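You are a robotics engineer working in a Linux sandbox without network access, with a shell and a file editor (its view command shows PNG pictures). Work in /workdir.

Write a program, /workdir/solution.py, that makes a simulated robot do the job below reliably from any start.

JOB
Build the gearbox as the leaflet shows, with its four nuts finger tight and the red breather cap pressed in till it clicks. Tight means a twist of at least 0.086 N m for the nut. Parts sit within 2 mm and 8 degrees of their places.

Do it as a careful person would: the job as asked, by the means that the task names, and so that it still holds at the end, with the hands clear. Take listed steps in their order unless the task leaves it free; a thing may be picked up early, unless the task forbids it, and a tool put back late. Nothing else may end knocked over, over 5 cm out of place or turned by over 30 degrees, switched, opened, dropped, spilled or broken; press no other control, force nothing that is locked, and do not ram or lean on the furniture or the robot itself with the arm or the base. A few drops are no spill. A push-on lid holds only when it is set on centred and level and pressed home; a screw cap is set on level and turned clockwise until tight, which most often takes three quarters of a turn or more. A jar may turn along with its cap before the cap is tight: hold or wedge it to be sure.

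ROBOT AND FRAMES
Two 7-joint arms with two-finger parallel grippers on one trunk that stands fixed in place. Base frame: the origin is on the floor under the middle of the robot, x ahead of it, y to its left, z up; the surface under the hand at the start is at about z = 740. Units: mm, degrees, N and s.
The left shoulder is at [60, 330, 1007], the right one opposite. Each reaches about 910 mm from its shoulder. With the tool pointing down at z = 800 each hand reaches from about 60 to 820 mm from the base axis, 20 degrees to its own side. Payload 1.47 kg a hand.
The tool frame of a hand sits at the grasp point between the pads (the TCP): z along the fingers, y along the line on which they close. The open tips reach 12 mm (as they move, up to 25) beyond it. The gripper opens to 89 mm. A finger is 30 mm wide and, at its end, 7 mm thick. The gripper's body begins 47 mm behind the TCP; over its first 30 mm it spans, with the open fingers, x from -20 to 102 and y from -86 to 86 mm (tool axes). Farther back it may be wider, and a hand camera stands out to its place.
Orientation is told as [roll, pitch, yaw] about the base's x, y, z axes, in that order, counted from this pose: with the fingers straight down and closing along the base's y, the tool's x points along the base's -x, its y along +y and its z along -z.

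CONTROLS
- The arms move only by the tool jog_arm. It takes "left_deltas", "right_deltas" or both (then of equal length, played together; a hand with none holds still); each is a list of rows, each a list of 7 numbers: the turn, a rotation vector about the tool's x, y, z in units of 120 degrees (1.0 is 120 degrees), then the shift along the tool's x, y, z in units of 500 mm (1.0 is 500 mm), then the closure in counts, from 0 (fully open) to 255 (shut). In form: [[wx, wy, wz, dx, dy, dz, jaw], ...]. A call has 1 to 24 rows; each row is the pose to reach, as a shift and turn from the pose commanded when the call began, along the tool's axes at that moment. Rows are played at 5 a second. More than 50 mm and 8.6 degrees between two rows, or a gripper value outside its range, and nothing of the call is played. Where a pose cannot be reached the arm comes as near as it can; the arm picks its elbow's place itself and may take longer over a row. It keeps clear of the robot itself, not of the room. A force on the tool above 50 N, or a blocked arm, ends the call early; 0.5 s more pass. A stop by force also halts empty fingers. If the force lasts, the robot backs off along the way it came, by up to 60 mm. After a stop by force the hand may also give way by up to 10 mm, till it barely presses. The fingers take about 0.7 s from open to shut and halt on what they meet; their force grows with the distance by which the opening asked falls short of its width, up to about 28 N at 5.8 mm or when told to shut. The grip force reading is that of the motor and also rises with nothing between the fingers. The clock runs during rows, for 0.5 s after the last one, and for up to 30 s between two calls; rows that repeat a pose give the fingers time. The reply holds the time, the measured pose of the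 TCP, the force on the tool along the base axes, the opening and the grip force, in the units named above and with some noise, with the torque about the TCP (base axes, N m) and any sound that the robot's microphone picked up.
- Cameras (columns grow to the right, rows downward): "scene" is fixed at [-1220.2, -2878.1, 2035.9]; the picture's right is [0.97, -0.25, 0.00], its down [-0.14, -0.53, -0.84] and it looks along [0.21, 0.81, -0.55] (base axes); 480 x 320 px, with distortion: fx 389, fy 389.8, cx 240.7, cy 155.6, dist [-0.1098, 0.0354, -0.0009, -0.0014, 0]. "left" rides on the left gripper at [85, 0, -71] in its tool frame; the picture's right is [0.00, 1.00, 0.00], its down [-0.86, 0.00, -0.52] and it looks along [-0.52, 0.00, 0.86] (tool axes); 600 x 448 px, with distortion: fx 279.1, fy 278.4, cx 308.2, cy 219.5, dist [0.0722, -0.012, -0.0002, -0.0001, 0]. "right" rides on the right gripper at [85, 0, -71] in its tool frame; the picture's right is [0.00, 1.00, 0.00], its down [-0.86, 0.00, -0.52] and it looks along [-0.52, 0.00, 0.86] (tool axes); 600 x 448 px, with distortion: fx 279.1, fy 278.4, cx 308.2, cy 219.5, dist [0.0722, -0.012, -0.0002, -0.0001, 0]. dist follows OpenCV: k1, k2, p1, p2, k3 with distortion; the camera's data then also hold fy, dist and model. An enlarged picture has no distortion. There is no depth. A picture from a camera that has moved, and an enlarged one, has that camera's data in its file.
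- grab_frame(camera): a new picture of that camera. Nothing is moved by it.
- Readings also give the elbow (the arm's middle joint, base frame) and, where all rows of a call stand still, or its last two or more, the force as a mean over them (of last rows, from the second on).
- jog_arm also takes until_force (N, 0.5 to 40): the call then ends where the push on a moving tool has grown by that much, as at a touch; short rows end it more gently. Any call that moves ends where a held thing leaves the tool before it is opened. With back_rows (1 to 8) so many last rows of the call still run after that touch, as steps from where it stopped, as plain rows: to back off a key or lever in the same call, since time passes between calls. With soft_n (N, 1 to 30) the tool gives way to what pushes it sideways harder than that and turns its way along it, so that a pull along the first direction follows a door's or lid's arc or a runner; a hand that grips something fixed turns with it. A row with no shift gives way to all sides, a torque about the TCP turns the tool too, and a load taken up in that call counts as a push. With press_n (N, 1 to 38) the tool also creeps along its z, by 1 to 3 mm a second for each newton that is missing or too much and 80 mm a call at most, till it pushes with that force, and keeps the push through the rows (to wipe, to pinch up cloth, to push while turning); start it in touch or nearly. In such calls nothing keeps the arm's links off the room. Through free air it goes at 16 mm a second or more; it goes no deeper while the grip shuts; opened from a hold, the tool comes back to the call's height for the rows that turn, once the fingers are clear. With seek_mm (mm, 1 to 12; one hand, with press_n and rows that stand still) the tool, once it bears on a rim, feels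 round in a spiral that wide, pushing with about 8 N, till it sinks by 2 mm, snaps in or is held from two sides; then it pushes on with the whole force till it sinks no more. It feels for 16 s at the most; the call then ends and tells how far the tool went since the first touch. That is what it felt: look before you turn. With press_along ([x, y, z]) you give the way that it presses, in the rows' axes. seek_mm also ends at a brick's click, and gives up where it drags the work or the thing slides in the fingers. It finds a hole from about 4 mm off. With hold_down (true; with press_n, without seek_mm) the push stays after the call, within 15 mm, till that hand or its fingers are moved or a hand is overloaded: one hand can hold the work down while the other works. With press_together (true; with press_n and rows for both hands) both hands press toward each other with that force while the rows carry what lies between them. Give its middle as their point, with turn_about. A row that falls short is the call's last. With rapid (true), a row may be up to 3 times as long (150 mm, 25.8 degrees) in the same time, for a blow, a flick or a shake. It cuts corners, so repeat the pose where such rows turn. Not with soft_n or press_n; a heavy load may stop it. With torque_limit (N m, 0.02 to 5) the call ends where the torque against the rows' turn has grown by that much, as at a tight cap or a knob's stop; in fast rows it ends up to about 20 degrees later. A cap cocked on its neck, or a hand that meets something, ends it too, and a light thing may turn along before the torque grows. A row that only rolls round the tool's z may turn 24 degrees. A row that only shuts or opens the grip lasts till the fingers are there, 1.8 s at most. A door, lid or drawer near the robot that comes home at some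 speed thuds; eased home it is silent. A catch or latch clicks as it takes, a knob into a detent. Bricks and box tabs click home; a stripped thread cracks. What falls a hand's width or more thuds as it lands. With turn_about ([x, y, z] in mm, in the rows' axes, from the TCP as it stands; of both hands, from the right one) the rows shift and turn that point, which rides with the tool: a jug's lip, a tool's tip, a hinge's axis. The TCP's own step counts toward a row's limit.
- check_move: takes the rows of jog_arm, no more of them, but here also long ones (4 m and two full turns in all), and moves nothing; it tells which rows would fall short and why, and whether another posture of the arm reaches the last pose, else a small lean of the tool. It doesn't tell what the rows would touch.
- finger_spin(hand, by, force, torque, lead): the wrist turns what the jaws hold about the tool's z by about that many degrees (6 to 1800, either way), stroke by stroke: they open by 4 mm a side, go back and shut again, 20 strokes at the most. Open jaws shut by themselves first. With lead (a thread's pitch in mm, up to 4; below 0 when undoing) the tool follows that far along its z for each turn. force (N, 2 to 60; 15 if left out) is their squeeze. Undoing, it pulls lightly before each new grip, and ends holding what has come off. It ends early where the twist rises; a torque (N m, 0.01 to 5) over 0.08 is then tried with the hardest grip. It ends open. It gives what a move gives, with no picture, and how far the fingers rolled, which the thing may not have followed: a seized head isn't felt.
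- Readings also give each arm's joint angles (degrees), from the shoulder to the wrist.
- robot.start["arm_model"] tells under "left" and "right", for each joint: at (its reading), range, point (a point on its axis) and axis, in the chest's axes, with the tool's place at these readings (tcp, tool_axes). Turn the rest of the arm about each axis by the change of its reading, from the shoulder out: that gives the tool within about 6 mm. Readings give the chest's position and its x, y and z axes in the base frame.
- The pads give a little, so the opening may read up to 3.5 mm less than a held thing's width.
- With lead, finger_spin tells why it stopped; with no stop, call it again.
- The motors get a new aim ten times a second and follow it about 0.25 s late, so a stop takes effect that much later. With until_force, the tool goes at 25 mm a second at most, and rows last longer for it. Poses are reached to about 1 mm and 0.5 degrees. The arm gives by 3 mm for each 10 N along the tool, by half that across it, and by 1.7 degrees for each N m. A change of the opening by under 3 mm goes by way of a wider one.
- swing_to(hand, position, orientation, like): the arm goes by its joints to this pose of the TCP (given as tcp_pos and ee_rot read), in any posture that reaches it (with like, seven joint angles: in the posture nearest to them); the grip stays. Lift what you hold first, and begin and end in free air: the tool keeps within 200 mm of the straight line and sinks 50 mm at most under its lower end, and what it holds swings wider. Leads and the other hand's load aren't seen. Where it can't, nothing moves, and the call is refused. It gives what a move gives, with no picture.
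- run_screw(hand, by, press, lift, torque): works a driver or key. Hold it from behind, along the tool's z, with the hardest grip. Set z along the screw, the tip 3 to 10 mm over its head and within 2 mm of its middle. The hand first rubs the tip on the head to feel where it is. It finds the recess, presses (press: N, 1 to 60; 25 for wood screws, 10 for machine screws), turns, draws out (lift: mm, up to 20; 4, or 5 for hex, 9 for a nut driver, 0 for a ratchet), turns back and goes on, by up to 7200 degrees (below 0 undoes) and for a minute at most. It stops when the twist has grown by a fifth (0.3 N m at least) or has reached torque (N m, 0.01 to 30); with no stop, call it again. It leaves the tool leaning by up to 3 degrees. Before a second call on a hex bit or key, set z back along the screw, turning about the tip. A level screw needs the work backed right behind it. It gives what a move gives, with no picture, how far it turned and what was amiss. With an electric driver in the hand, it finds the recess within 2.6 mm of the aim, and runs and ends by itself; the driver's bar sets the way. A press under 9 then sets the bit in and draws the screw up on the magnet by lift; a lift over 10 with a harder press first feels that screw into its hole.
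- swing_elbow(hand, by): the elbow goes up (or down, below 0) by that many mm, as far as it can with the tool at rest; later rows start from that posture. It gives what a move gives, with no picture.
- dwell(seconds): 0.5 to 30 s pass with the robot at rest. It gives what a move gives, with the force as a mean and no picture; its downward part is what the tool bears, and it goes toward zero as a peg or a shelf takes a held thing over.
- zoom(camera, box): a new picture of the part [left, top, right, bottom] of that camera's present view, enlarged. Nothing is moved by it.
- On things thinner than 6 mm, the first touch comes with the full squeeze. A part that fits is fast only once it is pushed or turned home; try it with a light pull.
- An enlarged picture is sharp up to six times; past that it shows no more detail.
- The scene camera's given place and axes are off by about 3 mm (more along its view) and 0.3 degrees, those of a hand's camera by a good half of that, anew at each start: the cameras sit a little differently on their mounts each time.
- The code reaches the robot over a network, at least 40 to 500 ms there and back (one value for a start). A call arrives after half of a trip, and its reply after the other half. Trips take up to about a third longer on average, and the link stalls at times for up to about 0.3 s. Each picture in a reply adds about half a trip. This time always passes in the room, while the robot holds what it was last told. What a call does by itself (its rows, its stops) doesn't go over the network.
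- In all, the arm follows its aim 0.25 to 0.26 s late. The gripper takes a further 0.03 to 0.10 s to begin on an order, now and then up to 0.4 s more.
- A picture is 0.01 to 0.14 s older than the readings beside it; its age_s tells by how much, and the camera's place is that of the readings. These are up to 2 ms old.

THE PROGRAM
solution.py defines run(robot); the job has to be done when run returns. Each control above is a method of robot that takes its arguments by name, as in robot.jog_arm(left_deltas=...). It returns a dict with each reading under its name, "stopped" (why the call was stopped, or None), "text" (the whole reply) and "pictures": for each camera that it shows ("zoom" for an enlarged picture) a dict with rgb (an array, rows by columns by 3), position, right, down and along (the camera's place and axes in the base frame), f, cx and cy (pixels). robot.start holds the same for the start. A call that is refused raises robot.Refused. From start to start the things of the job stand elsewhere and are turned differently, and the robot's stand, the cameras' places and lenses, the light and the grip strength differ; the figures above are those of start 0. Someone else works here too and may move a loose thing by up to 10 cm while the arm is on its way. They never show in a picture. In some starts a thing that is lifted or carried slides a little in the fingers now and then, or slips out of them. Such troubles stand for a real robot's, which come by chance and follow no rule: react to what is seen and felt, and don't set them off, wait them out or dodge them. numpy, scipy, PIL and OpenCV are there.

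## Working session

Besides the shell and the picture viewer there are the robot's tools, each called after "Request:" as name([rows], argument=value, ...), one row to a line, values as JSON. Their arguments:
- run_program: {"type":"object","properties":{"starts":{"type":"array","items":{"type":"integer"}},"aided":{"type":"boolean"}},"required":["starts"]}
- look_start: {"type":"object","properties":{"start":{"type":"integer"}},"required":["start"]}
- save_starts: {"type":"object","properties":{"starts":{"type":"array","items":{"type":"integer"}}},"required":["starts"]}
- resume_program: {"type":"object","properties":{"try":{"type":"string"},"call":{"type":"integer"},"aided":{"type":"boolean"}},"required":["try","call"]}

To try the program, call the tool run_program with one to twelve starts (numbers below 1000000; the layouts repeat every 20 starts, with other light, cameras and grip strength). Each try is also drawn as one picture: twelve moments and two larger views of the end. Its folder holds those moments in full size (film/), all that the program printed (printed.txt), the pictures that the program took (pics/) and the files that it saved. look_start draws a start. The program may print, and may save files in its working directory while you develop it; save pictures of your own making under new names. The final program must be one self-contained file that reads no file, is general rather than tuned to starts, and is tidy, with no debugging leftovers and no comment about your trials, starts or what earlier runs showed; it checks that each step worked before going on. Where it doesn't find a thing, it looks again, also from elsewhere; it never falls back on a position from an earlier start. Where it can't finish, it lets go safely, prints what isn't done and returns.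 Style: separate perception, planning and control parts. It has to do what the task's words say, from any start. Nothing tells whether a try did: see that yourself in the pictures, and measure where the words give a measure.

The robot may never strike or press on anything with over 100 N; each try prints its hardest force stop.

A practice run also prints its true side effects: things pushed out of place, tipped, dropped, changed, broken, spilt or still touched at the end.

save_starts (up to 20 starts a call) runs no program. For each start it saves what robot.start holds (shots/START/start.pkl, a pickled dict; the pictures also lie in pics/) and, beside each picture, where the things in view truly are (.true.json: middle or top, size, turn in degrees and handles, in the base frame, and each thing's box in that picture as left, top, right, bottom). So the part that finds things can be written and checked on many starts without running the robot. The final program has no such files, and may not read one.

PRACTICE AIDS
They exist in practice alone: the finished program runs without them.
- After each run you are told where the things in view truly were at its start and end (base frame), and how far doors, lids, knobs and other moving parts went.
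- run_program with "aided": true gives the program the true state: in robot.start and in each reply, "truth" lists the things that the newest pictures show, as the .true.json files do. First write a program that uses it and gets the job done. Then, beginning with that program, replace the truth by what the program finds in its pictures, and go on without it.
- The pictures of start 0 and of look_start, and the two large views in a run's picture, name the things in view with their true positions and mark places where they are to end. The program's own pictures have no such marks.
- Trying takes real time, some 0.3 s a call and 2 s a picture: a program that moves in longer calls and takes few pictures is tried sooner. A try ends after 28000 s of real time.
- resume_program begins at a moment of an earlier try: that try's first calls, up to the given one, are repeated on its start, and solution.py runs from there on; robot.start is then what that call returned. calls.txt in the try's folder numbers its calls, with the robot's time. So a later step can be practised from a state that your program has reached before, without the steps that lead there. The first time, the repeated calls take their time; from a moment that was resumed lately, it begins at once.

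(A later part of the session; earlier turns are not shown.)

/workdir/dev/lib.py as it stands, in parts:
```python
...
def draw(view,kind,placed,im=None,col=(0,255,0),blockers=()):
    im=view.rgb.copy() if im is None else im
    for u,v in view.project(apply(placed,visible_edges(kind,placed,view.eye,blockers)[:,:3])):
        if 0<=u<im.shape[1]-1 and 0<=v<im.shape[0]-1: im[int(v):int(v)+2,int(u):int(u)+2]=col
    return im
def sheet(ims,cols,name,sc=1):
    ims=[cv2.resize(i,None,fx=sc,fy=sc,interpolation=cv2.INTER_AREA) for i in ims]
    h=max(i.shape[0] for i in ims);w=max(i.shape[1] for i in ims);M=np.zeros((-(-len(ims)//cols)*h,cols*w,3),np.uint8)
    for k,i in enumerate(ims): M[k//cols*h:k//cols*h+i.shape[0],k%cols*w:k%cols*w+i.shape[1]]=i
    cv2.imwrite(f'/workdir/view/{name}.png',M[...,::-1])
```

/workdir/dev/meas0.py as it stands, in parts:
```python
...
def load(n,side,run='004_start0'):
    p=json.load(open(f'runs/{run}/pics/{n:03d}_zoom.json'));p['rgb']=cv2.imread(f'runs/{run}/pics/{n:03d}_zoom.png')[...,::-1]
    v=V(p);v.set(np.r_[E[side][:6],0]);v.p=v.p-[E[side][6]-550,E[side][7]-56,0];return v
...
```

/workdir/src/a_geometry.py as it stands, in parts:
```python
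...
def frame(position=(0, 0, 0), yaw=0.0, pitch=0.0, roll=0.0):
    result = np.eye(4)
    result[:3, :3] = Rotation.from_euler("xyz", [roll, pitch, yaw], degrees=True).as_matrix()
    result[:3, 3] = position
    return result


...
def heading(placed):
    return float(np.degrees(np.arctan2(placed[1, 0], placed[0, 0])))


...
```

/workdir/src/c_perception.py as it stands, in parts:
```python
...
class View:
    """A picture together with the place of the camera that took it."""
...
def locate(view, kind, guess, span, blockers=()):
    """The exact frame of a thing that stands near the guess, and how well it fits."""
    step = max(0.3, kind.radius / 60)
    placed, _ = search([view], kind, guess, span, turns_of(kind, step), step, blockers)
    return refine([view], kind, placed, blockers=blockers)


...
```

```bash
cd /workdir && cat src/c_perception.py
```

```text
# ======================================================================================
# Perception
# ======================================================================================

class View:
    """A picture together with the place of the camera that took it."""

    def __init__(self, picture, mount_error=np.zeros(6), bias=np.zeros(3)):
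        self.rgb = np.ascontiguousarray(picture["rgb"])
        axes = np.array([picture["right"], picture["down"], picture["along"]]).T
        self.told = frame(picture["position"])
        self.told[:3, :3] = Rotation.from_matrix(axes).as_matrix()
        self.focal = np.array([picture["f"], picture.get("fy", picture["f"])])
        self.centre = np.array([picture["cx"], picture["cy"]])
        self.distortion = np.asarray(picture.get("dist", (0.0, 0.0)))[:2]
        self.clear = np.ones(self.rgb.shape[:2], np.uint8)
        self.correct(mount_error, bias)

    def correct(self, mount_error, bias):
        unbiased = frame(-bias) @ self.told
        self.tool = unbiased @ np.linalg.inv(CAMERA_MOUNT)
        self.camera = unbiased @ nudge(mount_error)
        self.eye = self.camera[:3, 3]

    def stretch(self, flat):
        squared = np.minimum(np.sum(flat * flat, axis=-1, keepdims=True), 3.0)
        return 1 + squared * (self.distortion[0] + squared * self.distortion[1])

    def project(self, points):
        local = (points - self.eye) @ self.camera[:3, :3]
        flat = local[..., :2] / np.maximum(local[..., 2:], 5.0)
        return flat * self.stretch(flat) * self.focal + self.centre

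    def on_level(self, pixels, height):
        """Where the rays through these pixels meet the level plane at this height."""
        seen = flat = (np.asarray(pixels, float) - self.centre) / self.focal
        for _ in range(6):
            flat = seen / self.stretch(flat)
        rays = np.concatenate([flat, np.ones_like(flat[..., :1])], -1) @ self.camera[:3, :3].T
        return self.eye + rays * (height - self.eye[2]) / np.minimum(rays[..., 2:], -0.05)

    def pixels_per_mm(self, point):
        return self.focal[0] / max((point - self.eye) @ self.camera[:3, 2], 50.0)

    def smoothed(self, sigma):
        """The picture on a scale on which edges count about alike in light and shade."""
        return cv2.GaussianBlur(np.log(self.rgb.astype(np.float32) + 30), (0, 0), sigma)

    def covered_by(self, solids, margin):
        mask = np.zeros(self.rgb.shape[:2], np.uint8)
        for solid in solids:
            corners = np.clip(self.project(solid.hull(margin)), -20000, 20000).astype(np.int32)
            cv2.fillConvexPoly(mask, cv2.convexHull(corners), 1)
        return mask

    def mask_hand(self, opening):
        self.clear = 1 - self.covered_by([s.moved(self.tool) for s in finger_solids(opening)], 4)
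        self.clear[-22:] = 0


def sample(image, pixels):
    pixels = pixels.astype(np.float32)
    return cv2.remap(image, pixels[..., 0], pixels[..., 1], cv2.INTER_LINEAR,
                     borderMode=cv2.BORDER_CONSTANT if image.ndim == 2 else cv2.BORDER_REPLICATE)


def visible_edges(kind, placed, eye, blockers=()):
    """The edges of a thing that can be seen from the eye, in the thing's own frame."""
    inverse = np.linalg.inv(placed)
    eye = apply(inverse, eye)
    sideways = unit(np.cross(UP, eye))
    outline = [line(side * radius * sideways + UP * bottom, side * radius * sideways + UP * top,
                    int((top - bottom) / 1.5))
               for radius, bottom, top in kind.flanks for side in (-1, 1)]
    edges = np.vstack(kind.edges + outline)
    sight = edges[:, None, :3] + unit(eye - edges[:, None, :3]) * np.geomspace(1, 110, 36)[:, None]
    hidden = np.zeros(len(edges), bool)
    for solid in kind.solids + [blocker.moved(inverse) for blocker in blockers]:
        hidden |= solid.distance(sight).min(axis=1) < -0.3
    return edges[~hidden]


def direction_field(views, plane, half, step):
    """Edge directions (as doubled angles) in a square of a plane, averaged over the views."""
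    ticks = np.arange(-half, half + 1) * step
    points = apply(plane, np.stack([*np.meshgrid(ticks, ticks), np.zeros((len(ticks),) * 2)], -1))
    total, weight = 0.0, 0.0
    for view in views:
        pixels = view.project(points)
        blur = float(np.clip(0.5 * step * view.pixels_per_mm(plane[:3, 3]), 0.6,
                             step * view.focal[0] / 250))
        flat = sample(view.smoothed(max(blur, 0.6)), pixels)
        seen = cv2.erode(sample(view.clear, pixels), np.ones((3, 3), np.uint8))
        dx, dy = (cv2.Sobel(flat, cv2.CV_32F, *order, scale=1 / 8) for order in ((1, 0), (0, 1)))
        xx, yy, xy = (dx * dx).sum(-1), (dy * dy).sum(-1), (dx * dy).sum(-1)
        total = total + np.dstack([xx - yy, 2 * xy]) * (seen / (xx + yy + 0.04 ** 2))[..., None]
        weight = weight + seen
    return (total / np.maximum(weight, min(len(views), 2))[..., None]).astype(np.float32)


def search(views, kind, guess, span, turns, step, blockers=()):
    """Slides and turns a thing's edges over its level; gives the best frame and its score."""
    plane = guess @ frame((0, 0, kind.level))
    eye = apply(np.linalg.inv(plane), views[0].eye)
    outlines = []
    for turn in turns:
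        edges = visible_edges(kind, guess @ frame(yaw=turn),
                              views[0].eye if len(views) == 1 else apply(guess, UP * 1000), blockers)
        edges = moved_edges(edges, frame((0, 0, -kind.level), turn))
        ends = np.stack([edges[:, :3], edges[:, :3] + 0.01 * edges[:, 3:]])
        if len(views) == 1:
            ends = eye + (ends - eye) * eye[2] / (eye[2] - ends[..., 2:])
        outlines.append((ends[0, :, :2] / step, unit(ends[1, :, :2] - ends[0, :, :2])))
    size = int(max(np.abs(points).max() for points, _ in outlines)) + 2
    reach = int(span / step)
    field = cv2.GaussianBlur(direction_field(views, plane, size + reach, step), (0, 0), 0.6)
    best = (guess, -1.0)
    for turn, (points, along) in zip(turns, outlines):
        template = np.zeros((2 * size + 1, 2 * size + 1, 2), np.float32)
        column, row = np.round(points + size).astype(int).T
        np.add.at(template, (row, column),
                  np.c_[along[:, 1] ** 2 - along[:, 0] ** 2, -2 * along[:, 0] * along[:, 1]])
        _, score, _, at = cv2.minMaxLoc(cv2.matchTemplate(field, template, cv2.TM_CCORR))
        if score / len(points) > best[1]:
            shift = (np.array(at) - reach) * step
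            best = (guess @ frame((*shift, 0), turn), score / len(points))
    return best


@dataclass
class EdgeMatch:
    """Model points of a thing, each paired with the nearest strong edge in one view."""
    view: View
    points: np.ndarray
    pixels: np.ndarray
    normals: np.ndarray
    weights: np.ndarray

    def misses(self, placed):
        offsets = self.view.project(apply(placed, self.points)) - self.pixels
        return np.sum(offsets * self.normals, axis=1)


def match_edges(view, image, edges, placed, reach):
    points = apply(placed, edges[:, :3])
    pixels = view.project(points)
    inside = sample(view.clear, pixels[None])[0] > 0
    along = unit(view.project(points + 0.01 * edges[:, 3:] @ placed[:3, :3].T) - pixels)
    normals = along[:, ::-1] * [1, -1]
    scale = view.pixels_per_mm(points.mean(axis=0))
    offsets = np.linspace(-1, 1, 41) * max(reach * scale, 2.0)
    probes = pixels[:, None] + normals[:, None] * offsets[:, None]

    def slope(direction):
        shift = 0.7 * direction[:, None]
        return np.linalg.norm(sample(image, probes + shift) - sample(image, probes - shift), axis=-1)

    across = slope(normals)
    peaks = np.zeros_like(across)
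    peaks[:, 1:-1] = (across[:, 1:-1] >= across[:, :-2]) & (across[:, 1:-1] > across[:, 2:])
    peaks *= across * (across > 1.5 * slope(along))
    best = np.argmax(peaks * np.exp(-np.linspace(-1, 1, 41) ** 2), axis=1)
    rows = np.arange(len(best))
    weights = np.clip(peaks[rows, best] / 0.04 - 0.4, 0, 1) * inside
    return EdgeMatch(view, edges[:, :3], probes[rows, best], normals / scale, weights)


ON_ITS_FOOT = np.array([5.0, 5.0, 0.01, 0.01, 0.01, 20.0])


def refine(views, kind, guess, freedom=ON_ITS_FOOT, blockers=(), expected=None):
    """Fits a thing's edges to the views; gives its frame and the share of edges that fit.

    The freedom tells how far the shift and the turn may well be from the expected frame.
    """
    expected = guess if expected is None else expected
    images = [view.smoothed(0.9) for view in views]
    change = change_between(expected, guess)
    for reach in (0.9, 0.6, 0.4, 0.3):
        placed = expected @ nudge(change)
        matches = [match_edges(view, image, visible_edges(kind, placed, view.eye, blockers),
                               placed, reach) for view, image in zip(views, images)]

        def residuals(trial):
            misses = np.concatenate([match.misses(expected @ nudge(trial)) * match.weights
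                                     for match in matches])
            return np.r_[soften(misses, reach / 4), 0.3 * trial / freedom]

        change = least_squares(residuals, change, method="lm", max_nfev=70).x
    placed = expected @ nudge(change)
    return placed, float(np.mean(np.concatenate(
        [match.weights * (np.abs(match.misses(placed)) < 0.25) for match in matches])))


def soften(misses, scale):
    """Residuals whose squares grow only slowly for outliers."""
    return np.sign(misses) * scale * np.sqrt(np.log1p((misses / scale) ** 2))


def turns_of(kind, step):
    if not kind.look_period:
        return [0.0]
    count = int(np.ceil(np.radians(kind.look_period) * kind.radius / (1.6 * step)))
    return np.arange(count) * kind.look_period / count


def locate(view, kind, guess, span, blockers=()):
    """The exact frame of a thing that stands near the guess, and how well it fits."""
    step = max(0.3, kind.radius / 60)
    placed, _ = search([view], kind, guess, span, turns_of(kind, step), step, blockers)
    return refine([view], kind, placed, blockers=blockers)


def calibrate(views, readings, case):
    """Finds a hand camera's mount error and bias, and the case, from views round the case."""
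    bias = np.mean([view.told[:3, 3] - apply(tool, CAMERA_MOUNT[:3, 3])
                    for view, tool in zip(views, readings)], axis=0)
    matches = []
    for view in views:
        view.correct(np.zeros(6), bias)
        placed, _ = search([view], CASE, case, 12, np.arange(-3, 3.1, 0.75), 0.5)
        placed, fit = refine([view], CASE, placed, np.array([5, 5, 3, 0.5, 0.5, 3.0]))
        if fit > 0.4:
            edges = visible_edges(CASE, placed, view.eye)
            matches.append(match_edges(view, view.smoothed(0.9), edges[edges[:, 2] == CASE_RINGS],
                                       placed, 0.4))
    if len(matches) < 3:
        return None

    def residuals(trial):
        for match in matches:
            match.view.correct(trial[:6], bias)
        placed = case @ frame((*trial[6:8], 0), trial[8])
        misses = np.concatenate([match.misses(placed) * match.weights for match in matches])
        return np.r_[soften(misses, 0.15), 0.1 * trial[:3], 0.8 * trial[3:6]]

    solved = least_squares(residuals, np.zeros(9)).x
    return solved[:6], bias, case @ frame((*solved[6:8], 0), solved[8])


def colour_masks(view):
    """Pixel masks of the parts' colours, judged against the bench top's own colour."""
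    rgb = cv2.GaussianBlur(view.rgb.astype(np.float32), (0, 0), 0.7) + 8
    pixels = rgb[view.clear > 0][::7]
    brightness = pixels.sum(axis=1)
    bench = np.median(pixels[brightness > 0.8 * np.percentile(brightness, 85)], axis=0)
    red, green, blue = np.moveaxis(np.log(rgb / bench), -1, 0)
    return {"blue": (blue - red > 0.4) & (blue - green > 0.2),
            "red": (red - green > 0.35) & (red - green > 2 * (green - blue)),
            "yellow": (green - blue > 0.2) & (red - green > -0.03) & (red - blue > 0.3),
            "green": (green - red > 0.12) & (blue - green < 0.1),
            "dark": np.maximum(red, blue) < -0.95}


def yellow_share(views, placed, mark):
    """How yellow the views are, on average, along a mark on the case or the cover."""
    points = apply(placed, np.add(mark, np.outer(np.linspace(-15, 15, 7), [1, 0, 0])))
    return np.mean([sample(colour_masks(view)["yellow"].astype(np.float32),
                           view.project(points)[None]) for view in views])


def find_marked(views, kind, centre, span):
    """Finds the case or the cover by its rings, and its heading by the yellow mark."""
    mark = (0, 89.2, CASE_FLOOR) if kind is CASE else (0, 73.9, COVER_PLATE)
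    rings = Kind(kind.name, [moved_edges(ring, frame((0, -SEATS[1][1], 0)))
                             for ring in seat_rings(kind.level)], [], kind.level)
    middle, _ = search(views, rings, frame((*centre[:2], BENCH_HEIGHT)), span,
                       np.arange(0, 180, 3.0), 1.6)
    middle, score = search(views, rings, middle, 6, np.arange(-3, 3.1, 0.75), 0.8)
    ways = [middle @ frame(yaw=turn) @ frame((0, -SEATS[1][1], 0)) for turn in (0, 180)]
    shares = [yellow_share(views, way, mark) for way in ways]
    note('marked', kind.name, score, shares, ways[0][:3, 3], heading(ways[0]))  #dbg
    return Thing(kind, ways[np.argmax(shares)]) if score > 0.3 and max(shares) > 0.03 else None


def find_leaflet(views, case):
    """Finds the foot of the leaflet, which stands behind the case."""
    placed, score = search(views, LEAFLET, case @ frame((230, 0, 0)), 190,
                           np.arange(-32, 32.1, 0.6), 2.0)
    note('leaflet', score, placed[:3, 3], heading(placed))  #dbg
    return Thing(LEAFLET, placed) if score > 0.3 else None


def on_bench(case, points, margin=0.0):
    """Whether points lie on the stretch of bench round the case that the parts are laid out on."""
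    x, y, _ = np.moveaxis(apply(np.linalg.inv(case), points), -1, 0)
    return (x > margin - 225) & (x < 420 - margin) & (np.abs(y) < 630 - margin)


def blobs(mask, closing):
    kernel = cv2.getStructuringElement(cv2.MORPH_ELLIPSE, (closing, closing))
    closed = cv2.morphologyEx(mask.astype(np.uint8), cv2.MORPH_CLOSE, kernel)
    for contour in cv2.findContours(closed, cv2.RETR_EXTERNAL, cv2.CHAIN_APPROX_NONE)[0]:
        if len(contour) >= 12:
            yield contour


def spot_parts(view, case, solids):
    """Roughly finds the loose parts that one wide view shows whole and clear of the solids."""
    rows, columns = view.clear.shape
    ground = view.on_level(np.dstack(np.meshgrid(np.arange(columns), np.arange(rows))), BENCH_HEIGHT)
    steep = unit(view.eye - ground)[..., 2] > 0.55
    usable = (view.clear & (1 - view.covered_by(solids, 3)) & on_bench(case, ground) & steep)
    inner = cv2.erode(usable, np.ones((3, 3), np.uint8), borderValue=0)
    masks = colour_masks(view)
    image = view.smoothed(0.8)
    contrast = np.hypot(*(cv2.Sobel(image, cv2.CV_32F, *order, scale=1 / 8)
                          for order in ((1, 0), (0, 1)))).max(axis=-1)
    busy = (contrast > 0.045) | masks["blue"] | masks["red"] | masks["yellow"] | masks["dark"]
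    found = []
    for contour in blobs(busy & (usable > 0), 3):
        outline = contour[:, 0]
        filled = cv2.drawContours(np.zeros_like(usable), [contour], 0, 1, -1)
        share = {name: mask[filled > 0].mean() for name, mask in masks.items()}
        flat = view.on_level(outline, BENCH_HEIGHT + 8)[:, :2].astype(np.float32)
        sight = unit(view.eye - np.r_[flat.mean(axis=0), BENCH_HEIGHT])
        area = cv2.contourArea(flat) * sight[2]
        cut = 1 - inner[outline[:, 1], outline[:, 0]].mean()
        kind, colour = classify(share, area, cut)
        if DEBUG_BLOBS is not None: DEBUG_BLOBS.append((kind, flat.mean(axis=0), area, cut, share, contour))  #dbg
        if kind is None:
            continue
        if colour:
            core = np.argwhere(masks[colour] & (filled > 0))
        else:
            depth = cv2.distanceTransform(filled, cv2.DIST_L2, 3)
            core = np.argwhere(depth > 0.75 * depth.max())
        middle = view.on_level(core[:, ::-1].mean(axis=0), BENCH_HEIGHT + 0.6 * kind.level)
        found.append(Thing(kind, frame((*middle[:2], BENCH_HEIGHT))))
    return found, usable


def classify(share, area, cut):
    """The kind of part that a patch is, and the colour that marks its middle."""
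    if cut > 0.3:
        return None, None
    if share["yellow"] > 0.3 and 1200 < area < 5500:
        return LARGE_GEAR, "yellow"
    if share["red"] > 0.2 and 120 < area < 1000:
        return CAP, "red"
    if share["blue"] > 0.08 and 350 < area < 1700:
        return BEARING, "blue"
    if max(share["yellow"], share["red"], share["blue"], share["green"]) > 0.25:
        return None, None
    if share["dark"] > 0.35 and 550 < area < 1900:
        return SMALL_GEAR, "dark"
    if cut < 0.1 and 110 < area < 600:
        return NUT, None
    if cut < 0.2 and 650 < area < 2200:
        return PINION_SHAFT, None
    return None, None


def merge_sightings(sightings):
    """Joins sightings of the same part; gives each part with the number of its sightings."""
    groups = []
    for thing in sightings:
        group = next((g for g in groups if apart(g[0].placed, thing.placed) < 18), None)
        if group is None:
            groups.append([thing])
        else:
            group.append(thing)
    merged = []
    for group in groups:
        kinds = [thing.kind for thing in group]
        kind = max(kinds, key=kinds.count)
        middle = np.median([thing.position for thing in group if thing.kind is kind], axis=0)
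        merged.append((Thing(kind, frame(middle)), kinds.count(kind)))
    return sorted(merged, key=lambda entry: -entry[1])


def find_block(views, case):
    """Finds the blue block in which the two plain shafts stand."""
    patches = []
    for view in views:
        for contour in blobs(colour_masks(view)["blue"] & (view.clear > 0), 5):
            flat = view.on_level(contour[:, 0], BENCH_HEIGHT + BLOCK.level)
            area = cv2.contourArea(flat[:, :2].astype(np.float32))
            if 4000 < area < 18000 and on_bench(case, flat, -20).all():
                patches.append((abs(area - 11500), tuple(flat.mean(axis=0)[:2])))
    if not patches:
        return None
    placed, _ = search(views, BLOCK, frame((*min(patches)[1], BENCH_HEIGHT)), 70,
                       np.arange(-90, 90, 1.5), 1.6)
    placed, score = search(views, BLOCK, placed, 5, np.arange(-2, 2.1, 0.5), 0.8)
    note('block', score, placed[:3, 3], heading(placed))  #dbg
    return Thing(BLOCK, placed) if score > 0.3 else None
```

```bash
cd /workdir && cat dev/lib.py dev/test_survey.py dev/t_head.py dev/tile.py
```

```text
import glob,pickle,json,time,sys
DEBUG_BLOBS=None
def note(*a): print(*a)
for f in sorted(glob.glob('/workdir/src/*.py')): exec(compile(open(f).read(),f,'exec'))
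np.set_printoptions(suppress=True,precision=2,linewidth=200)
def truth_of(start,log=()):
    th={}
    for c in ['left','right','scene']:
        for t in json.load(open(f'/workdir/shots/{start%20}/pics/000_{c}.true.json'))['things']: th[(t['name'],tuple(t['centre']))]=t
    for l in log:
        for t in l[2]: th[(t['name'],tuple(t['centre']))]=t
    return list(th.values())
def draw(view,kind,placed,im=None,col=(0,255,0),blockers=()):
    im=view.rgb.copy() if im is None else im
    for u,v in view.project(apply(placed,visible_edges(kind,placed,view.eye,blockers)[:,:3])):
        if 0<=u<im.shape[1]-1 and 0<=v<im.shape[0]-1: im[int(v):int(v)+2,int(u):int(u)+2]=col
    return im
def sheet(ims,cols,name,sc=1):
    ims=[cv2.resize(i,None,fx=sc,fy=sc,interpolation=cv2.INTER_AREA) for i in ims]
    h=max(i.shape[0] for i in ims);w=max(i.shape[1] for i in ims);M=np.zeros((-(-len(ims)//cols)*h,cols*w,3),np.uint8)
    for k,i in enumerate(ims): M[k//cols*h:k//cols*h+i.shape[0],k%cols*w:k%cols*w+i.shape[1]]=i
    cv2.imwrite(f'/workdir/view/{name}.png',M[...,::-1])
import lib
from lib import *
import collections
stats=collections.defaultdict(list)
for st in (4,7,10,13,15,17):
    log=pickle.load(open(f'runs/006_start{st}/log.pkl','rb'));tr=truth_of(st,log)
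    views=[View(l[1]) for l in log]
    for v in views: v.mask_hand(89)
    t=time.time()
    print('== start',st,[(t['name'],t['centre'][:2],t['yaw']) for t in tr if t['name'] in('gear case','gearbox cover','leaflet','shaft block')])
    case=find_marked(views,CASE,(500,20),170);cover=find_marked(views,COVER,(520,100),480);leaf=find_leaflet(views,case.placed);block=find_block(views,case.placed)
    sol=solids_of([case,cover,leaf,block]+[Thing(LONG_SHAFT,block.placed@frame(s)) for s in BLOCK_SOCKETS])
    S=[];ims=[]
    for v in views:
        lib.DEBUG_BLOBS=[]
        f,us=spot_parts(v,case.placed,sol);S+=f
        im=v.rgb.copy();im[us==0]//=2
        for k,m,a,c,sh,ct in lib.DEBUG_BLOBS:
            n=min(tr,key=lambda t:np.hypot(*(m-t['centre'][:2])))
            nm=n['name'] if np.hypot(*(m-n['centre'][:2]))<(40 if 'pinion' in n['name'] else 15) else 'none'
            if c<.1: stats[nm].append([a,*sh.values()])
            cv2.drawContours(im,[ct],0,(255,0,255) if k else (0,255,255),1)
            if k: cv2.putText(im,k.name[:7],tuple(map(int,ct[0,0])),0,.4,(255,0,0))
        ims.append(im)
    if st==13: sheet(ims[1:],3,'a')
    M=merge_sightings(S);used=set();o=[]
    for th,n in M:
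        i=min(range(len(tr)),key=lambda i:np.hypot(*(th.position[:2]-tr[i]['centre'][:2])));e=np.hypot(*(th.position[:2]-tr[i]['centre'][:2]))
        if e<12 and tr[i]['name']==th.kind.name: used.add(i);o.append(f'{th.kind.name[:3]}{n}:{e:.1f}')
        else: print('  FALSE',th.kind.name,th.position,n)
    print(' '.join(o));print('  MISSED',[(t['name'],t['centre']) for i,t in enumerate(tr) if i not in used and t['name'] not in('gear case','gearbox cover','leaflet','shaft block','short shaft','long shaft')],time.time()-t)
for k,v in stats.items(): print(k,len(v),np.percentile(v,2,axis=0),np.percentile(v,98,axis=0))
import pickle
LOG=open('log.txt','w')
def note(*a): print(*a,file=LOG,flush=True)
np.set_printoptions(suppress=True,precision=2,linewidth=200)
class Arm:
    def __init__(s,robot,side): s.r=robot;s.side=side;s.last=robot.start;s.jaw=0
    @property
    def pose(s):
        p=s.last[s.side+'_tcp_pos'];r=s.last[s.side+'_ee_rot']
        near=bearing_from_shoulder(s.side,p)+SIDE_SIGN[s.side]*(s.last[s.side+'_joint angles'][6]+180)
        return np.r_[p,r[:2],near+wrap(r[2]-near)]
    def move(s,*way,rest=2,step=45,**k):
        cur=s.pose;base=tool_frame(cur);path=[]
        for w in way:
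            d=w-cur;n=max(np.linalg.norm(d[:3])/step,np.linalg.norm(d[3:])/8)
            sp=np.r_[.5,np.ones(max(0,int(np.ceil(n-1.25)))),.5,.25] if n>.3 else np.ones(1)
            path+=[cur+d*t for t in np.cumsum(sp)/sp.sum()];cur=w
        path+=[cur]*rest
        for i in range(0,len(path),22):
            ch=[change_between(base,tool_frame(p)) for p in path[i:i+22]]
            s.last=s.r.jog_arm(**{s.side+'_deltas':[[*map(float,c[3:]/120),*map(float,c[:3]/500),s.jaw] for c in ch]},**k)
            base=tool_frame(path[i:i+22][-1])
        note(s.side,s.last['clock'],cur,'err',s.pose-cur,s.last[s.side+'_joint angles'],s.last['stopped'],[ (k,v) for k,v in s.last.items() if 'short' in k or 'reach' in k])
    def swing(s,p,like):
        try: s.last=s.r.swing_to(hand=s.side,position=list(map(float,p[:3])),orientation=[0.,float(p[4]),float(wrap(p[5]))],like=like)
        except s.r.Refused as e: note('refused',e)
        note('swing',s.last['clock'],s.pose-p,s.last[s.side+'_joint angles'],s.last[s.side+'_elbow'])
import sys,cv2,numpy as np,os
# tile.py out cols scale rot files...
out=sys.argv[1];cols=int(sys.argv[2]);sc=float(sys.argv[3]);rot=int(sys.argv[4]);fs=sys.argv[5:]
ims=[]
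for f in fs:
    im=cv2.imread(f)
    if rot: im=im[::-1,::-1]
    im=cv2.resize(im,None,fx=sc,fy=sc,interpolation=cv2.INTER_AREA if sc<1 else cv2.INTER_CUBIC)
    cv2.putText(im,os.path.basename(f)[:-4],(3,14),0,0.45,(255,0,255),1)
    ims.append(im)
h=max(i.shape[0] for i in ims);w=max(i.shape[1] for i in ims)
rows=-(-len(ims)//cols)
M=np.zeros((rows*h,cols*w,3),np.uint8)
for k,i in enumerate(ims): M[k//cols*h:k//cols*h+i.shape[0],k%cols*w:k%cols*w+i.shape[1]]=i
cv2.imwrite('view/'+out+'.png',M)
```

View /workdir/start0/pics/000_left.png

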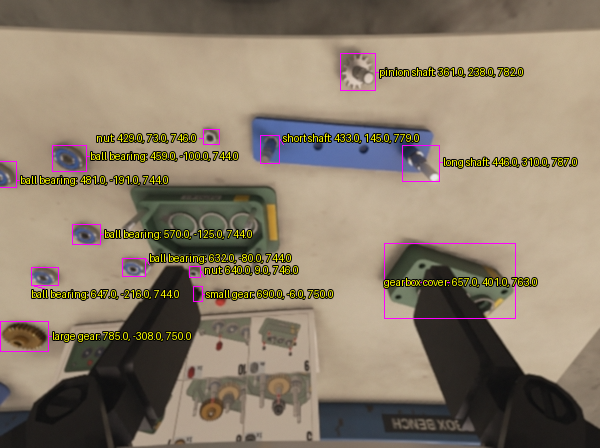

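View /workdir/start0/pics/000_right.png

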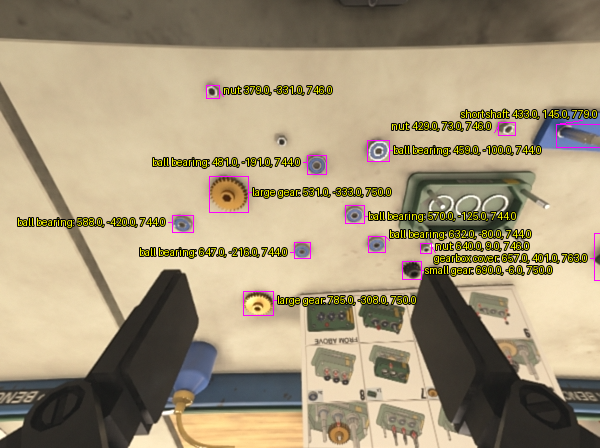

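```bash
cd /workdir && python3 -c "
import json
for c in ['left','right','scene']:
    d=json.load(open(f'shots/0/pics/000_{c}.true.json'))
    print(c,d.keys())
    for t in d['things']: print('  ',{k:v for k,v in t.items() if k!='box'})
"; ls runs/004_start0/pics | head -100 | tr '\n' ' '; ls runs/006_start4
```

```text
left dict_keys(['time_s', 'things'])
   {'name': 'ball bearing', 'centre': [647.0, -216.0, 744.0], 'size': [30.0, 30.0, 9.0], 'yaw': 9.0, 'tilt': 0, 'foot_top_z': [740.0, 749.0]}
   {'name': 'ball bearing', 'centre': [632.0, -80.0, 744.0], 'size': [30.0, 30.0, 9.0], 'yaw': -167.0, 'tilt': 0, 'foot_top_z': [740.0, 749.0]}
   {'name': 'ball bearing', 'centre': [459.0, -100.0, 744.0], 'size': [30.0, 30.0, 9.0], 'yaw': -138.0, 'tilt': 0, 'foot_top_z': [740.0, 749.0]}
   {'name': 'ball bearing', 'centre': [570.0, -125.0, 744.0], 'size': [30.0, 30.0, 9.0], 'yaw': -53.0, 'tilt': 0, 'foot_top_z': [740.0, 749.0]}
   {'name': 'ball bearing', 'centre': [588.0, -420.0, 744.0], 'size': [30.0, 30.0, 9.0], 'yaw': -32.0, 'tilt': 0, 'foot_top_z': [740.0, 749.0]}
   {'name': 'ball bearing', 'centre': [481.0, -191.0, 744.0], 'size': [30.0, 30.0, 9.0], 'yaw': -95.0, 'tilt': 0, 'foot_top_z': [740.0, 749.0]}
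   {'name': 'pinion shaft', 'centre': [361.0, 238.0, 782.0], 'size': [32.0, 31.0, 85.0], 'yaw': 67.0, 'tilt': 0, 'foot_top_z': [740.0, 825.0]}
   {'name': 'short shaft', 'centre': [433.0, 145.0, 779.0], 'size': [17.0, 17.0, 69.0], 'yaw': -94.0, 'tilt': 0, 'foot_top_z': [745.0, 814.0]}
   {'name': 'long shaft', 'centre': [446.0, 310.0, 787.0], 'size': [17.0, 17.0, 85.0], 'yaw': -94.0, 'tilt': 0, 'foot_top_z': [745.0, 830.0]}
   {'name': 'large gear', 'centre': [785.0, -308.0, 750.0], 'size': [59.0, 59.0, 20.0], 'yaw': 35.0, 'tilt': 0, 'foot_top_z': [740.0, 761.0]}
   {'name': 'small gear', 'centre': [690.0, -6.0, 750.0], 'size': [32.0, 31.0, 20.0], 'yaw': 174.0, 'tilt': 0, 'foot_top_z': [740.0, 761.0]}
   {'name': 'large gear', 'centre': [531.0, -333.0, 750.0], 'size': [59.0, 59.0, 20.0], 'yaw': 146.0, 'tilt': 0, 'foot_top_z': [740.0, 761.0]}
   {'name': 'gearbox cover', 'centre': [657.0, 401.0, 763.0], 'size': [160.0, 90.0, 47.0], 'yaw': -110.0, 'tilt': 0, 'foot_top_z': [740.0, 787.0]}
   {'name': 'nut', 'centre': [429.0, 73.0, 746.0], 'size': [15.0, 13.0, 12.0], 'yaw': -173.0, 'tilt': 0, 'foot_top_z': [740.0, 752.0]}
   {'name': 'nut', 'centre': [640.0, 9.0, 746.0], 'size': [15.0, 13.0, 12.0], 'yaw': 50.0, 'tilt': 0, 'foot_top_z': [740.0, 752.0]}
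   {'name': 'nut', 'centre': [379.0, -331.0, 746.0], 'size': [15.0, 13.0, 12.0], 'yaw': -11.0, 'tilt': 0, 'foot_top_z': [740.0, 752.0]}
right dict_keys(['time_s', 'things'])
   {'name': 'ball bearing', 'centre': [647.0, -216.0, 744.0], 'size': [30.0, 30.0, 9.0], 'yaw': 9.0, 'tilt': 0, 'foot_top_z': [740.0, 749.0]}
   {'name': 'ball bearing', 'centre': [632.0, -80.0, 744.0], 'size': [30.0, 30.0, 9.0], 'yaw': -167.0, 'tilt': 0, 'foot_top_z': [740.0, 749.0]}
   {'name': 'ball bearing', 'centre': [459.0, -100.0, 744.0], 'size': [30.0, 30.0, 9.0], 'yaw': -138.0, 'tilt': 0, 'foot_top_z': [740.0, 749.0]}
   {'name': 'ball bearing', 'centre': [570.0, -125.0, 744.0], 'size': [30.0, 30.0, 9.0], 'yaw': -53.0, 'tilt': 0, 'foot_top_z': [740.0, 749.0]}
   {'name': 'ball bearing', 'centre': [588.0, -420.0, 744.0], 'size': [30.0, 30.0, 9.0], 'yaw': -32.0, 'tilt': 0, 'foot_top_z': [740.0, 749.0]}
   {'name': 'ball bearing', 'centre': [481.0, -191.0, 744.0], 'size': [30.0, 30.0, 9.0], 'yaw': -95.0, 'tilt': 0, 'foot_top_z': [740.0, 749.0]}
   {'name': 'pinion shaft', 'centre': [361.0, 238.0, 782.0], 'size': [32.0, 31.0, 85.0], 'yaw': 67.0, 'tilt': 0, 'foot_top_z': [740.0, 825.0]}
   {'name': 'short shaft', 'centre': [433.0, 145.0, 779.0], 'size': [17.0, 17.0, 69.0], 'yaw': -94.0, 'tilt': 0, 'foot_top_z': [745.0, 814.0]}
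   {'name': 'long shaft', 'centre': [446.0, 310.0, 787.0], 'size': [17.0, 17.0, 85.0], 'yaw': -94.0, 'tilt': 0, 'foot_top_z': [745.0, 830.0]}
   {'name': 'large gear', 'centre': [785.0, -308.0, 750.0], 'size': [59.0, 59.0, 20.0], 'yaw': 35.0, 'tilt': 0, 'foot_top_z': [740.0, 761.0]}
   {'name': 'small gear', 'centre': [690.0, -6.0, 750.0], 'size': [32.0, 31.0, 20.0], 'yaw': 174.0, 'tilt': 0, 'foot_top_z': [740.0, 761.0]}
   {'name': 'large gear', 'centre': [531.0, -333.0, 750.0], 'size': [59.0, 59.0, 20.0], 'yaw': 146.0, 'tilt': 0, 'foot_top_z': [740.0, 761.0]}
   {'name': 'gearbox cover', 'centre': [657.0, 401.0, 763.0], 'size': [160.0, 90.0, 47.0], 'yaw': -110.0, 'tilt': 0, 'foot_top_z': [740.0, 787.0]}
   {'name': 'nut', 'centre': [429.0, 73.0, 746.0], 'size': [15.0, 13.0, 12.0], 'yaw': -173.0, 'tilt': 0, 'foot_top_z': [740.0, 752.0]}
   {'name': 'nut', 'centre': [640.0, 9.0, 746.0], 'size': [15.0, 13.0, 12.0], 'yaw': 50.0, 'tilt': 0, 'foot_top_z': [740.0, 752.0]}
   {'name': 'nut', 'centre': [379.0, -331.0, 746.0], 'size': [15.0, 13.0, 12.0], 'yaw': -11.0, 'tilt': 0, 'foot_top_z': [740.0, 752.0]}
scene dict_keys(['time_s', 'things'])
   {'name': 'ball bearing', 'centre': [647.0, -216.0, 744.0], 'size': [30.0, 30.0, 9.0], 'yaw': 9.0, 'tilt': 0, 'foot_top_z': [740.0, 749.0]}
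   {'name': 'ball bearing', 'centre': [632.0, -80.0, 744.0], 'size': [30.0, 30.0, 9.0], 'yaw': -167.0, 'tilt': 0, 'foot_top_z': [740.0, 749.0]}
   {'name': 'ball bearing', 'centre': [459.0, -100.0, 744.0], 'size': [30.0, 30.0, 9.0], 'yaw': -138.0, 'tilt': 0, 'foot_top_z': [740.0, 749.0]}
   {'name': 'ball bearing', 'centre': [570.0, -125.0, 744.0], 'size': [30.0, 30.0, 9.0], 'yaw': -53.0, 'tilt': 0, 'foot_top_z': [740.0, 749.0]}
   {'name': 'ball bearing', 'centre': [588.0, -420.0, 744.0], 'size': [30.0, 30.0, 9.0], 'yaw': -32.0, 'tilt': 0, 'foot_top_z': [740.0, 749.0]}
   {'name': 'ball bearing', 'centre': [481.0, -191.0, 744.0], 'size': [30.0, 30.0, 9.0], 'yaw': -95.0, 'tilt': 0, 'foot_top_z': [740.0, 749.0]}
   {'name': 'pinion shaft', 'centre': [361.0, 238.0, 782.0], 'size': [32.0, 31.0, 85.0], 'yaw': 67.0, 'tilt': 0, 'foot_top_z': [740.0, 825.0]}
   {'name': 'short shaft', 'centre': [433.0, 145.0, 779.0], 'size': [17.0, 17.0, 69.0], 'yaw': -94.0, 'tilt': 0, 'foot_top_z': [745.0, 814.0]}
   {'name': 'long shaft', 'centre': [446.0, 310.0, 787.0], 'size': [17.0, 17.0, 85.0], 'yaw': -94.0, 'tilt': 0, 'foot_top_z': [745.0, 830.0]}
   {'name': 'large gear', 'centre': [785.0, -308.0, 750.0], 'size': [59.0, 59.0, 20.0], 'yaw': 35.0, 'tilt': 0, 'foot_top_z': [740.0, 761.0]}
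   {'name': 'small gear', 'centre': [690.0, -6.0, 750.0], 'size': [32.0, 31.0, 20.0], 'yaw': 174.0, 'tilt': 0, 'foot_top_z': [740.0, 761.0]}
   {'name': 'large gear', 'centre': [531.0, -333.0, 750.0], 'size': [59.0, 59.0, 20.0], 'yaw': 146.0, 'tilt': 0, 'foot_top_z': [740.0, 761.0]}
   {'name': 'gearbox cover', 'centre': [657.0, 401.0, 763.0], 'size': [160.0, 90.0, 47.0], 'yaw': -110.0, 'tilt': 0, 'foot_top_z': [740.0, 787.0]}
   {'name': 'nut', 'centre': [429.0, 73.0, 746.0], 'size': [15.0, 13.0, 12.0], 'yaw': -173.0, 'tilt': 0, 'foot_top_z': [740.0, 752.0]}
   {'name': 'nut', 'centre': [640.0, 9.0, 746.0], 'size': [15.0, 13.0, 12.0], 'yaw': 50.0, 'tilt': 0, 'foot_top_z': [740.0, 752.0]}
   {'name': 'nut', 'centre': [379.0, -331.0, 746.0], 'size': [15.0, 13.0, 12.0], 'yaw': -11.0, 'tilt': 0, 'foot_top_z': [740.0, 752.0]}
000_left.json 000_left.png 000_right.json 000_right.png 000_scene.json 000_scene.png 005_zoom.json 005_zoom.png 006_zoom.json 006_zoom.png 007_zoom.json 007_zoom.png 008_zoom.json 008_zoom.png 011_zoom.json 011_zoom.png 012_zoom.json 012_zoom.png 013_zoom.json 013_zoom.png 018_zoom.json 018_zoom.png 022_zoom.json 022_zoom.png 026_zoom.json 026_zoom.png 029_zoom.json 029_zoom.png 033_zoom.json 033_zoom.png 037_zoom.json 037_zoom.png 042_zoom.json 042_zoom.png 045_zoom.json 045_zoom.png 049_zoom.json 049_zoom.png 052_zoom.json 052_zoom.png 056_right.json 056_right.png 057_zoom.json 057_zoom.png 060_zoom.json 060_zoom.png 064_zoom.json 064_zoom.png 065_zoom.json 065_zoom.png 066_zoom.json 066_zoom.png 070_zoom.json 070_zoom.png 073_zoom.json 073_zoom.png 074_zoom.json 074_zoom.png 075_zoom.json 075_zoom.png 079_zoom.json 079_zoom.png 083_zoom.json 083_zoom.png 084_zoom.json 084_zoom.png 085_zoom.json 085_zoom.png 090_zoom.json 090_zoom.png 091_zoom.json 091_zoom.png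 094_zoom.json 094_zoom.png 095_zoom.json 095_zoom.png calls.txt
film
film.png
log.pkl
log.txt
pics
printed.txt
solution.py
```

```bash
cd /workdir && cat runs/004_start0/pics/018_zoom.json; echo; cat > dev/test_fine.py <<'EOF'
from lib import *
from PIL import Image
def pic(run,n):
    f=glob.glob(f'/workdir/runs/{run}/pics/{n:03d}_*.json')[0]
    d=json.load(open(f)); d['rgb']=np.array(Image.open(f[:-5]+'.png').convert('RGB')); return d
if __name__=='__main__':
    jobs=[(18,BEARING,(459,-100,740)),(22,BEARING,(459,-100,740)),(26,LARGE_GEAR,(531,-333,740)),(29,LARGE_GEAR,(531,-333,740)),(33,NUT,(379,-331,740)),(37,NUT,(379,-331,740)),(42,SMALL_GEAR,(690,-6,740)),(49,CAP,(695,44,740)),(60,PINION_SHAFT,(361,238,740)),(70,SHORT_SHAFT,(433,145,745)),(79,LONG_SHAFT,(446,310,745)),(64,PINION_SHAFT,(361,238,740))]
    ims=[]
    for n,k,p in jobs:
        v=View(pic('004_start0',n)); t=time.time()
        pl,fit=locate(v,k,frame(np.add(p,(4,-3,0))),12)
        print(n,k.name,pl[:3,3],round(heading(pl),1),round(fit,2),round(time.time()-t,2),v.tool[:3,3])
        ims.append(draw(v,k,pl))
    sheet(ims,3,'a',0.9)
EOF
PYTHONPATH=dev python3 dev/test_fine.py
```

```text
{"position": [453.6, -101.5, 914.4], "right": [0.0022, 1.0, -0.0004], "down": [0.858, -0.0016, 0.5135], "along": [0.5135, -0.0015, -0.8581], "f": 1698.8, "cx": 293.2, "cy": 1157.2, "age_s": 0.046}Traceback (most recent call last):
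  File "/workdir/dev/test_fine.py", line 1, in <module>
    from lib import *
  File "/workdir/dev/lib.py", line 4, in <module>
    for f in sorted(glob.glob('/workdir/src/*.py')): exec(compile(open(f).read(),f,'exec'))
                                                     ~~~~^^^^^^^^^^^^^^^^^^^^^^^^^^^^^^^^^^
  File "/workdir/src/a_geometry.py", line 9, in <module>
    import cv2
ModuleNotFoundError: No module named 'cv2'
```

```bash
cd /workdir && echo $PYTHONPATH; python3 dev/test_fine.py
```

```text
18 ball bearing [ 458.9  -102.03  740.  ] -0.1 1.0 0.05 [ 538.45 -101.72  842.8 ]
22 ball bearing [ 460.26 -102.15  740.  ] -1.8 0.79 0.04 [395.22 -99.86 842.6 ]
26 large gear [ 531.4  -335.49  740.  ] 81.3 0.82 0.35 [ 603.93 -335.68  849.06]
29 large gear [ 532.18 -335.53  740.  ] 30.1 0.84 0.44 [ 468.72 -333.29  846.59]
33 nut [ 379.4  -333.05  740.  ] 49.8 0.69 0.07 [ 457.04 -331.57  844.77]
37 nut [ 380.14 -333.07  740.  ] 50.1 0.85 0.08 [ 348.94 -333.19  841.83]
42 small gear [692.29  -7.43 740.  ] 174.4 0.94 0.34 [651.77 -18.41 922.35]
49 breather cap [696.96  42.3  740.  ] 3.8 0.75 0.05 [653.98 -26.83 917.98]
60 pinion shaft [358.31 237.29 740.  ] 15.9 0.7 0.13 [434.85 237.77 942.46]
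70 short shaft [431.58 144.4  745.  ] 25.1 0.44 0.11 [502.8  148.17 938.8 ]
79 long shaft [443.36 309.1  745.  ] 25.2 0.57 0.11 [519.47 310.67 945.79]
64 pinion shaft [358.72 237.61 740.  ] 15.9 0.87 0.53 [307.19 238.68 905.49]
```

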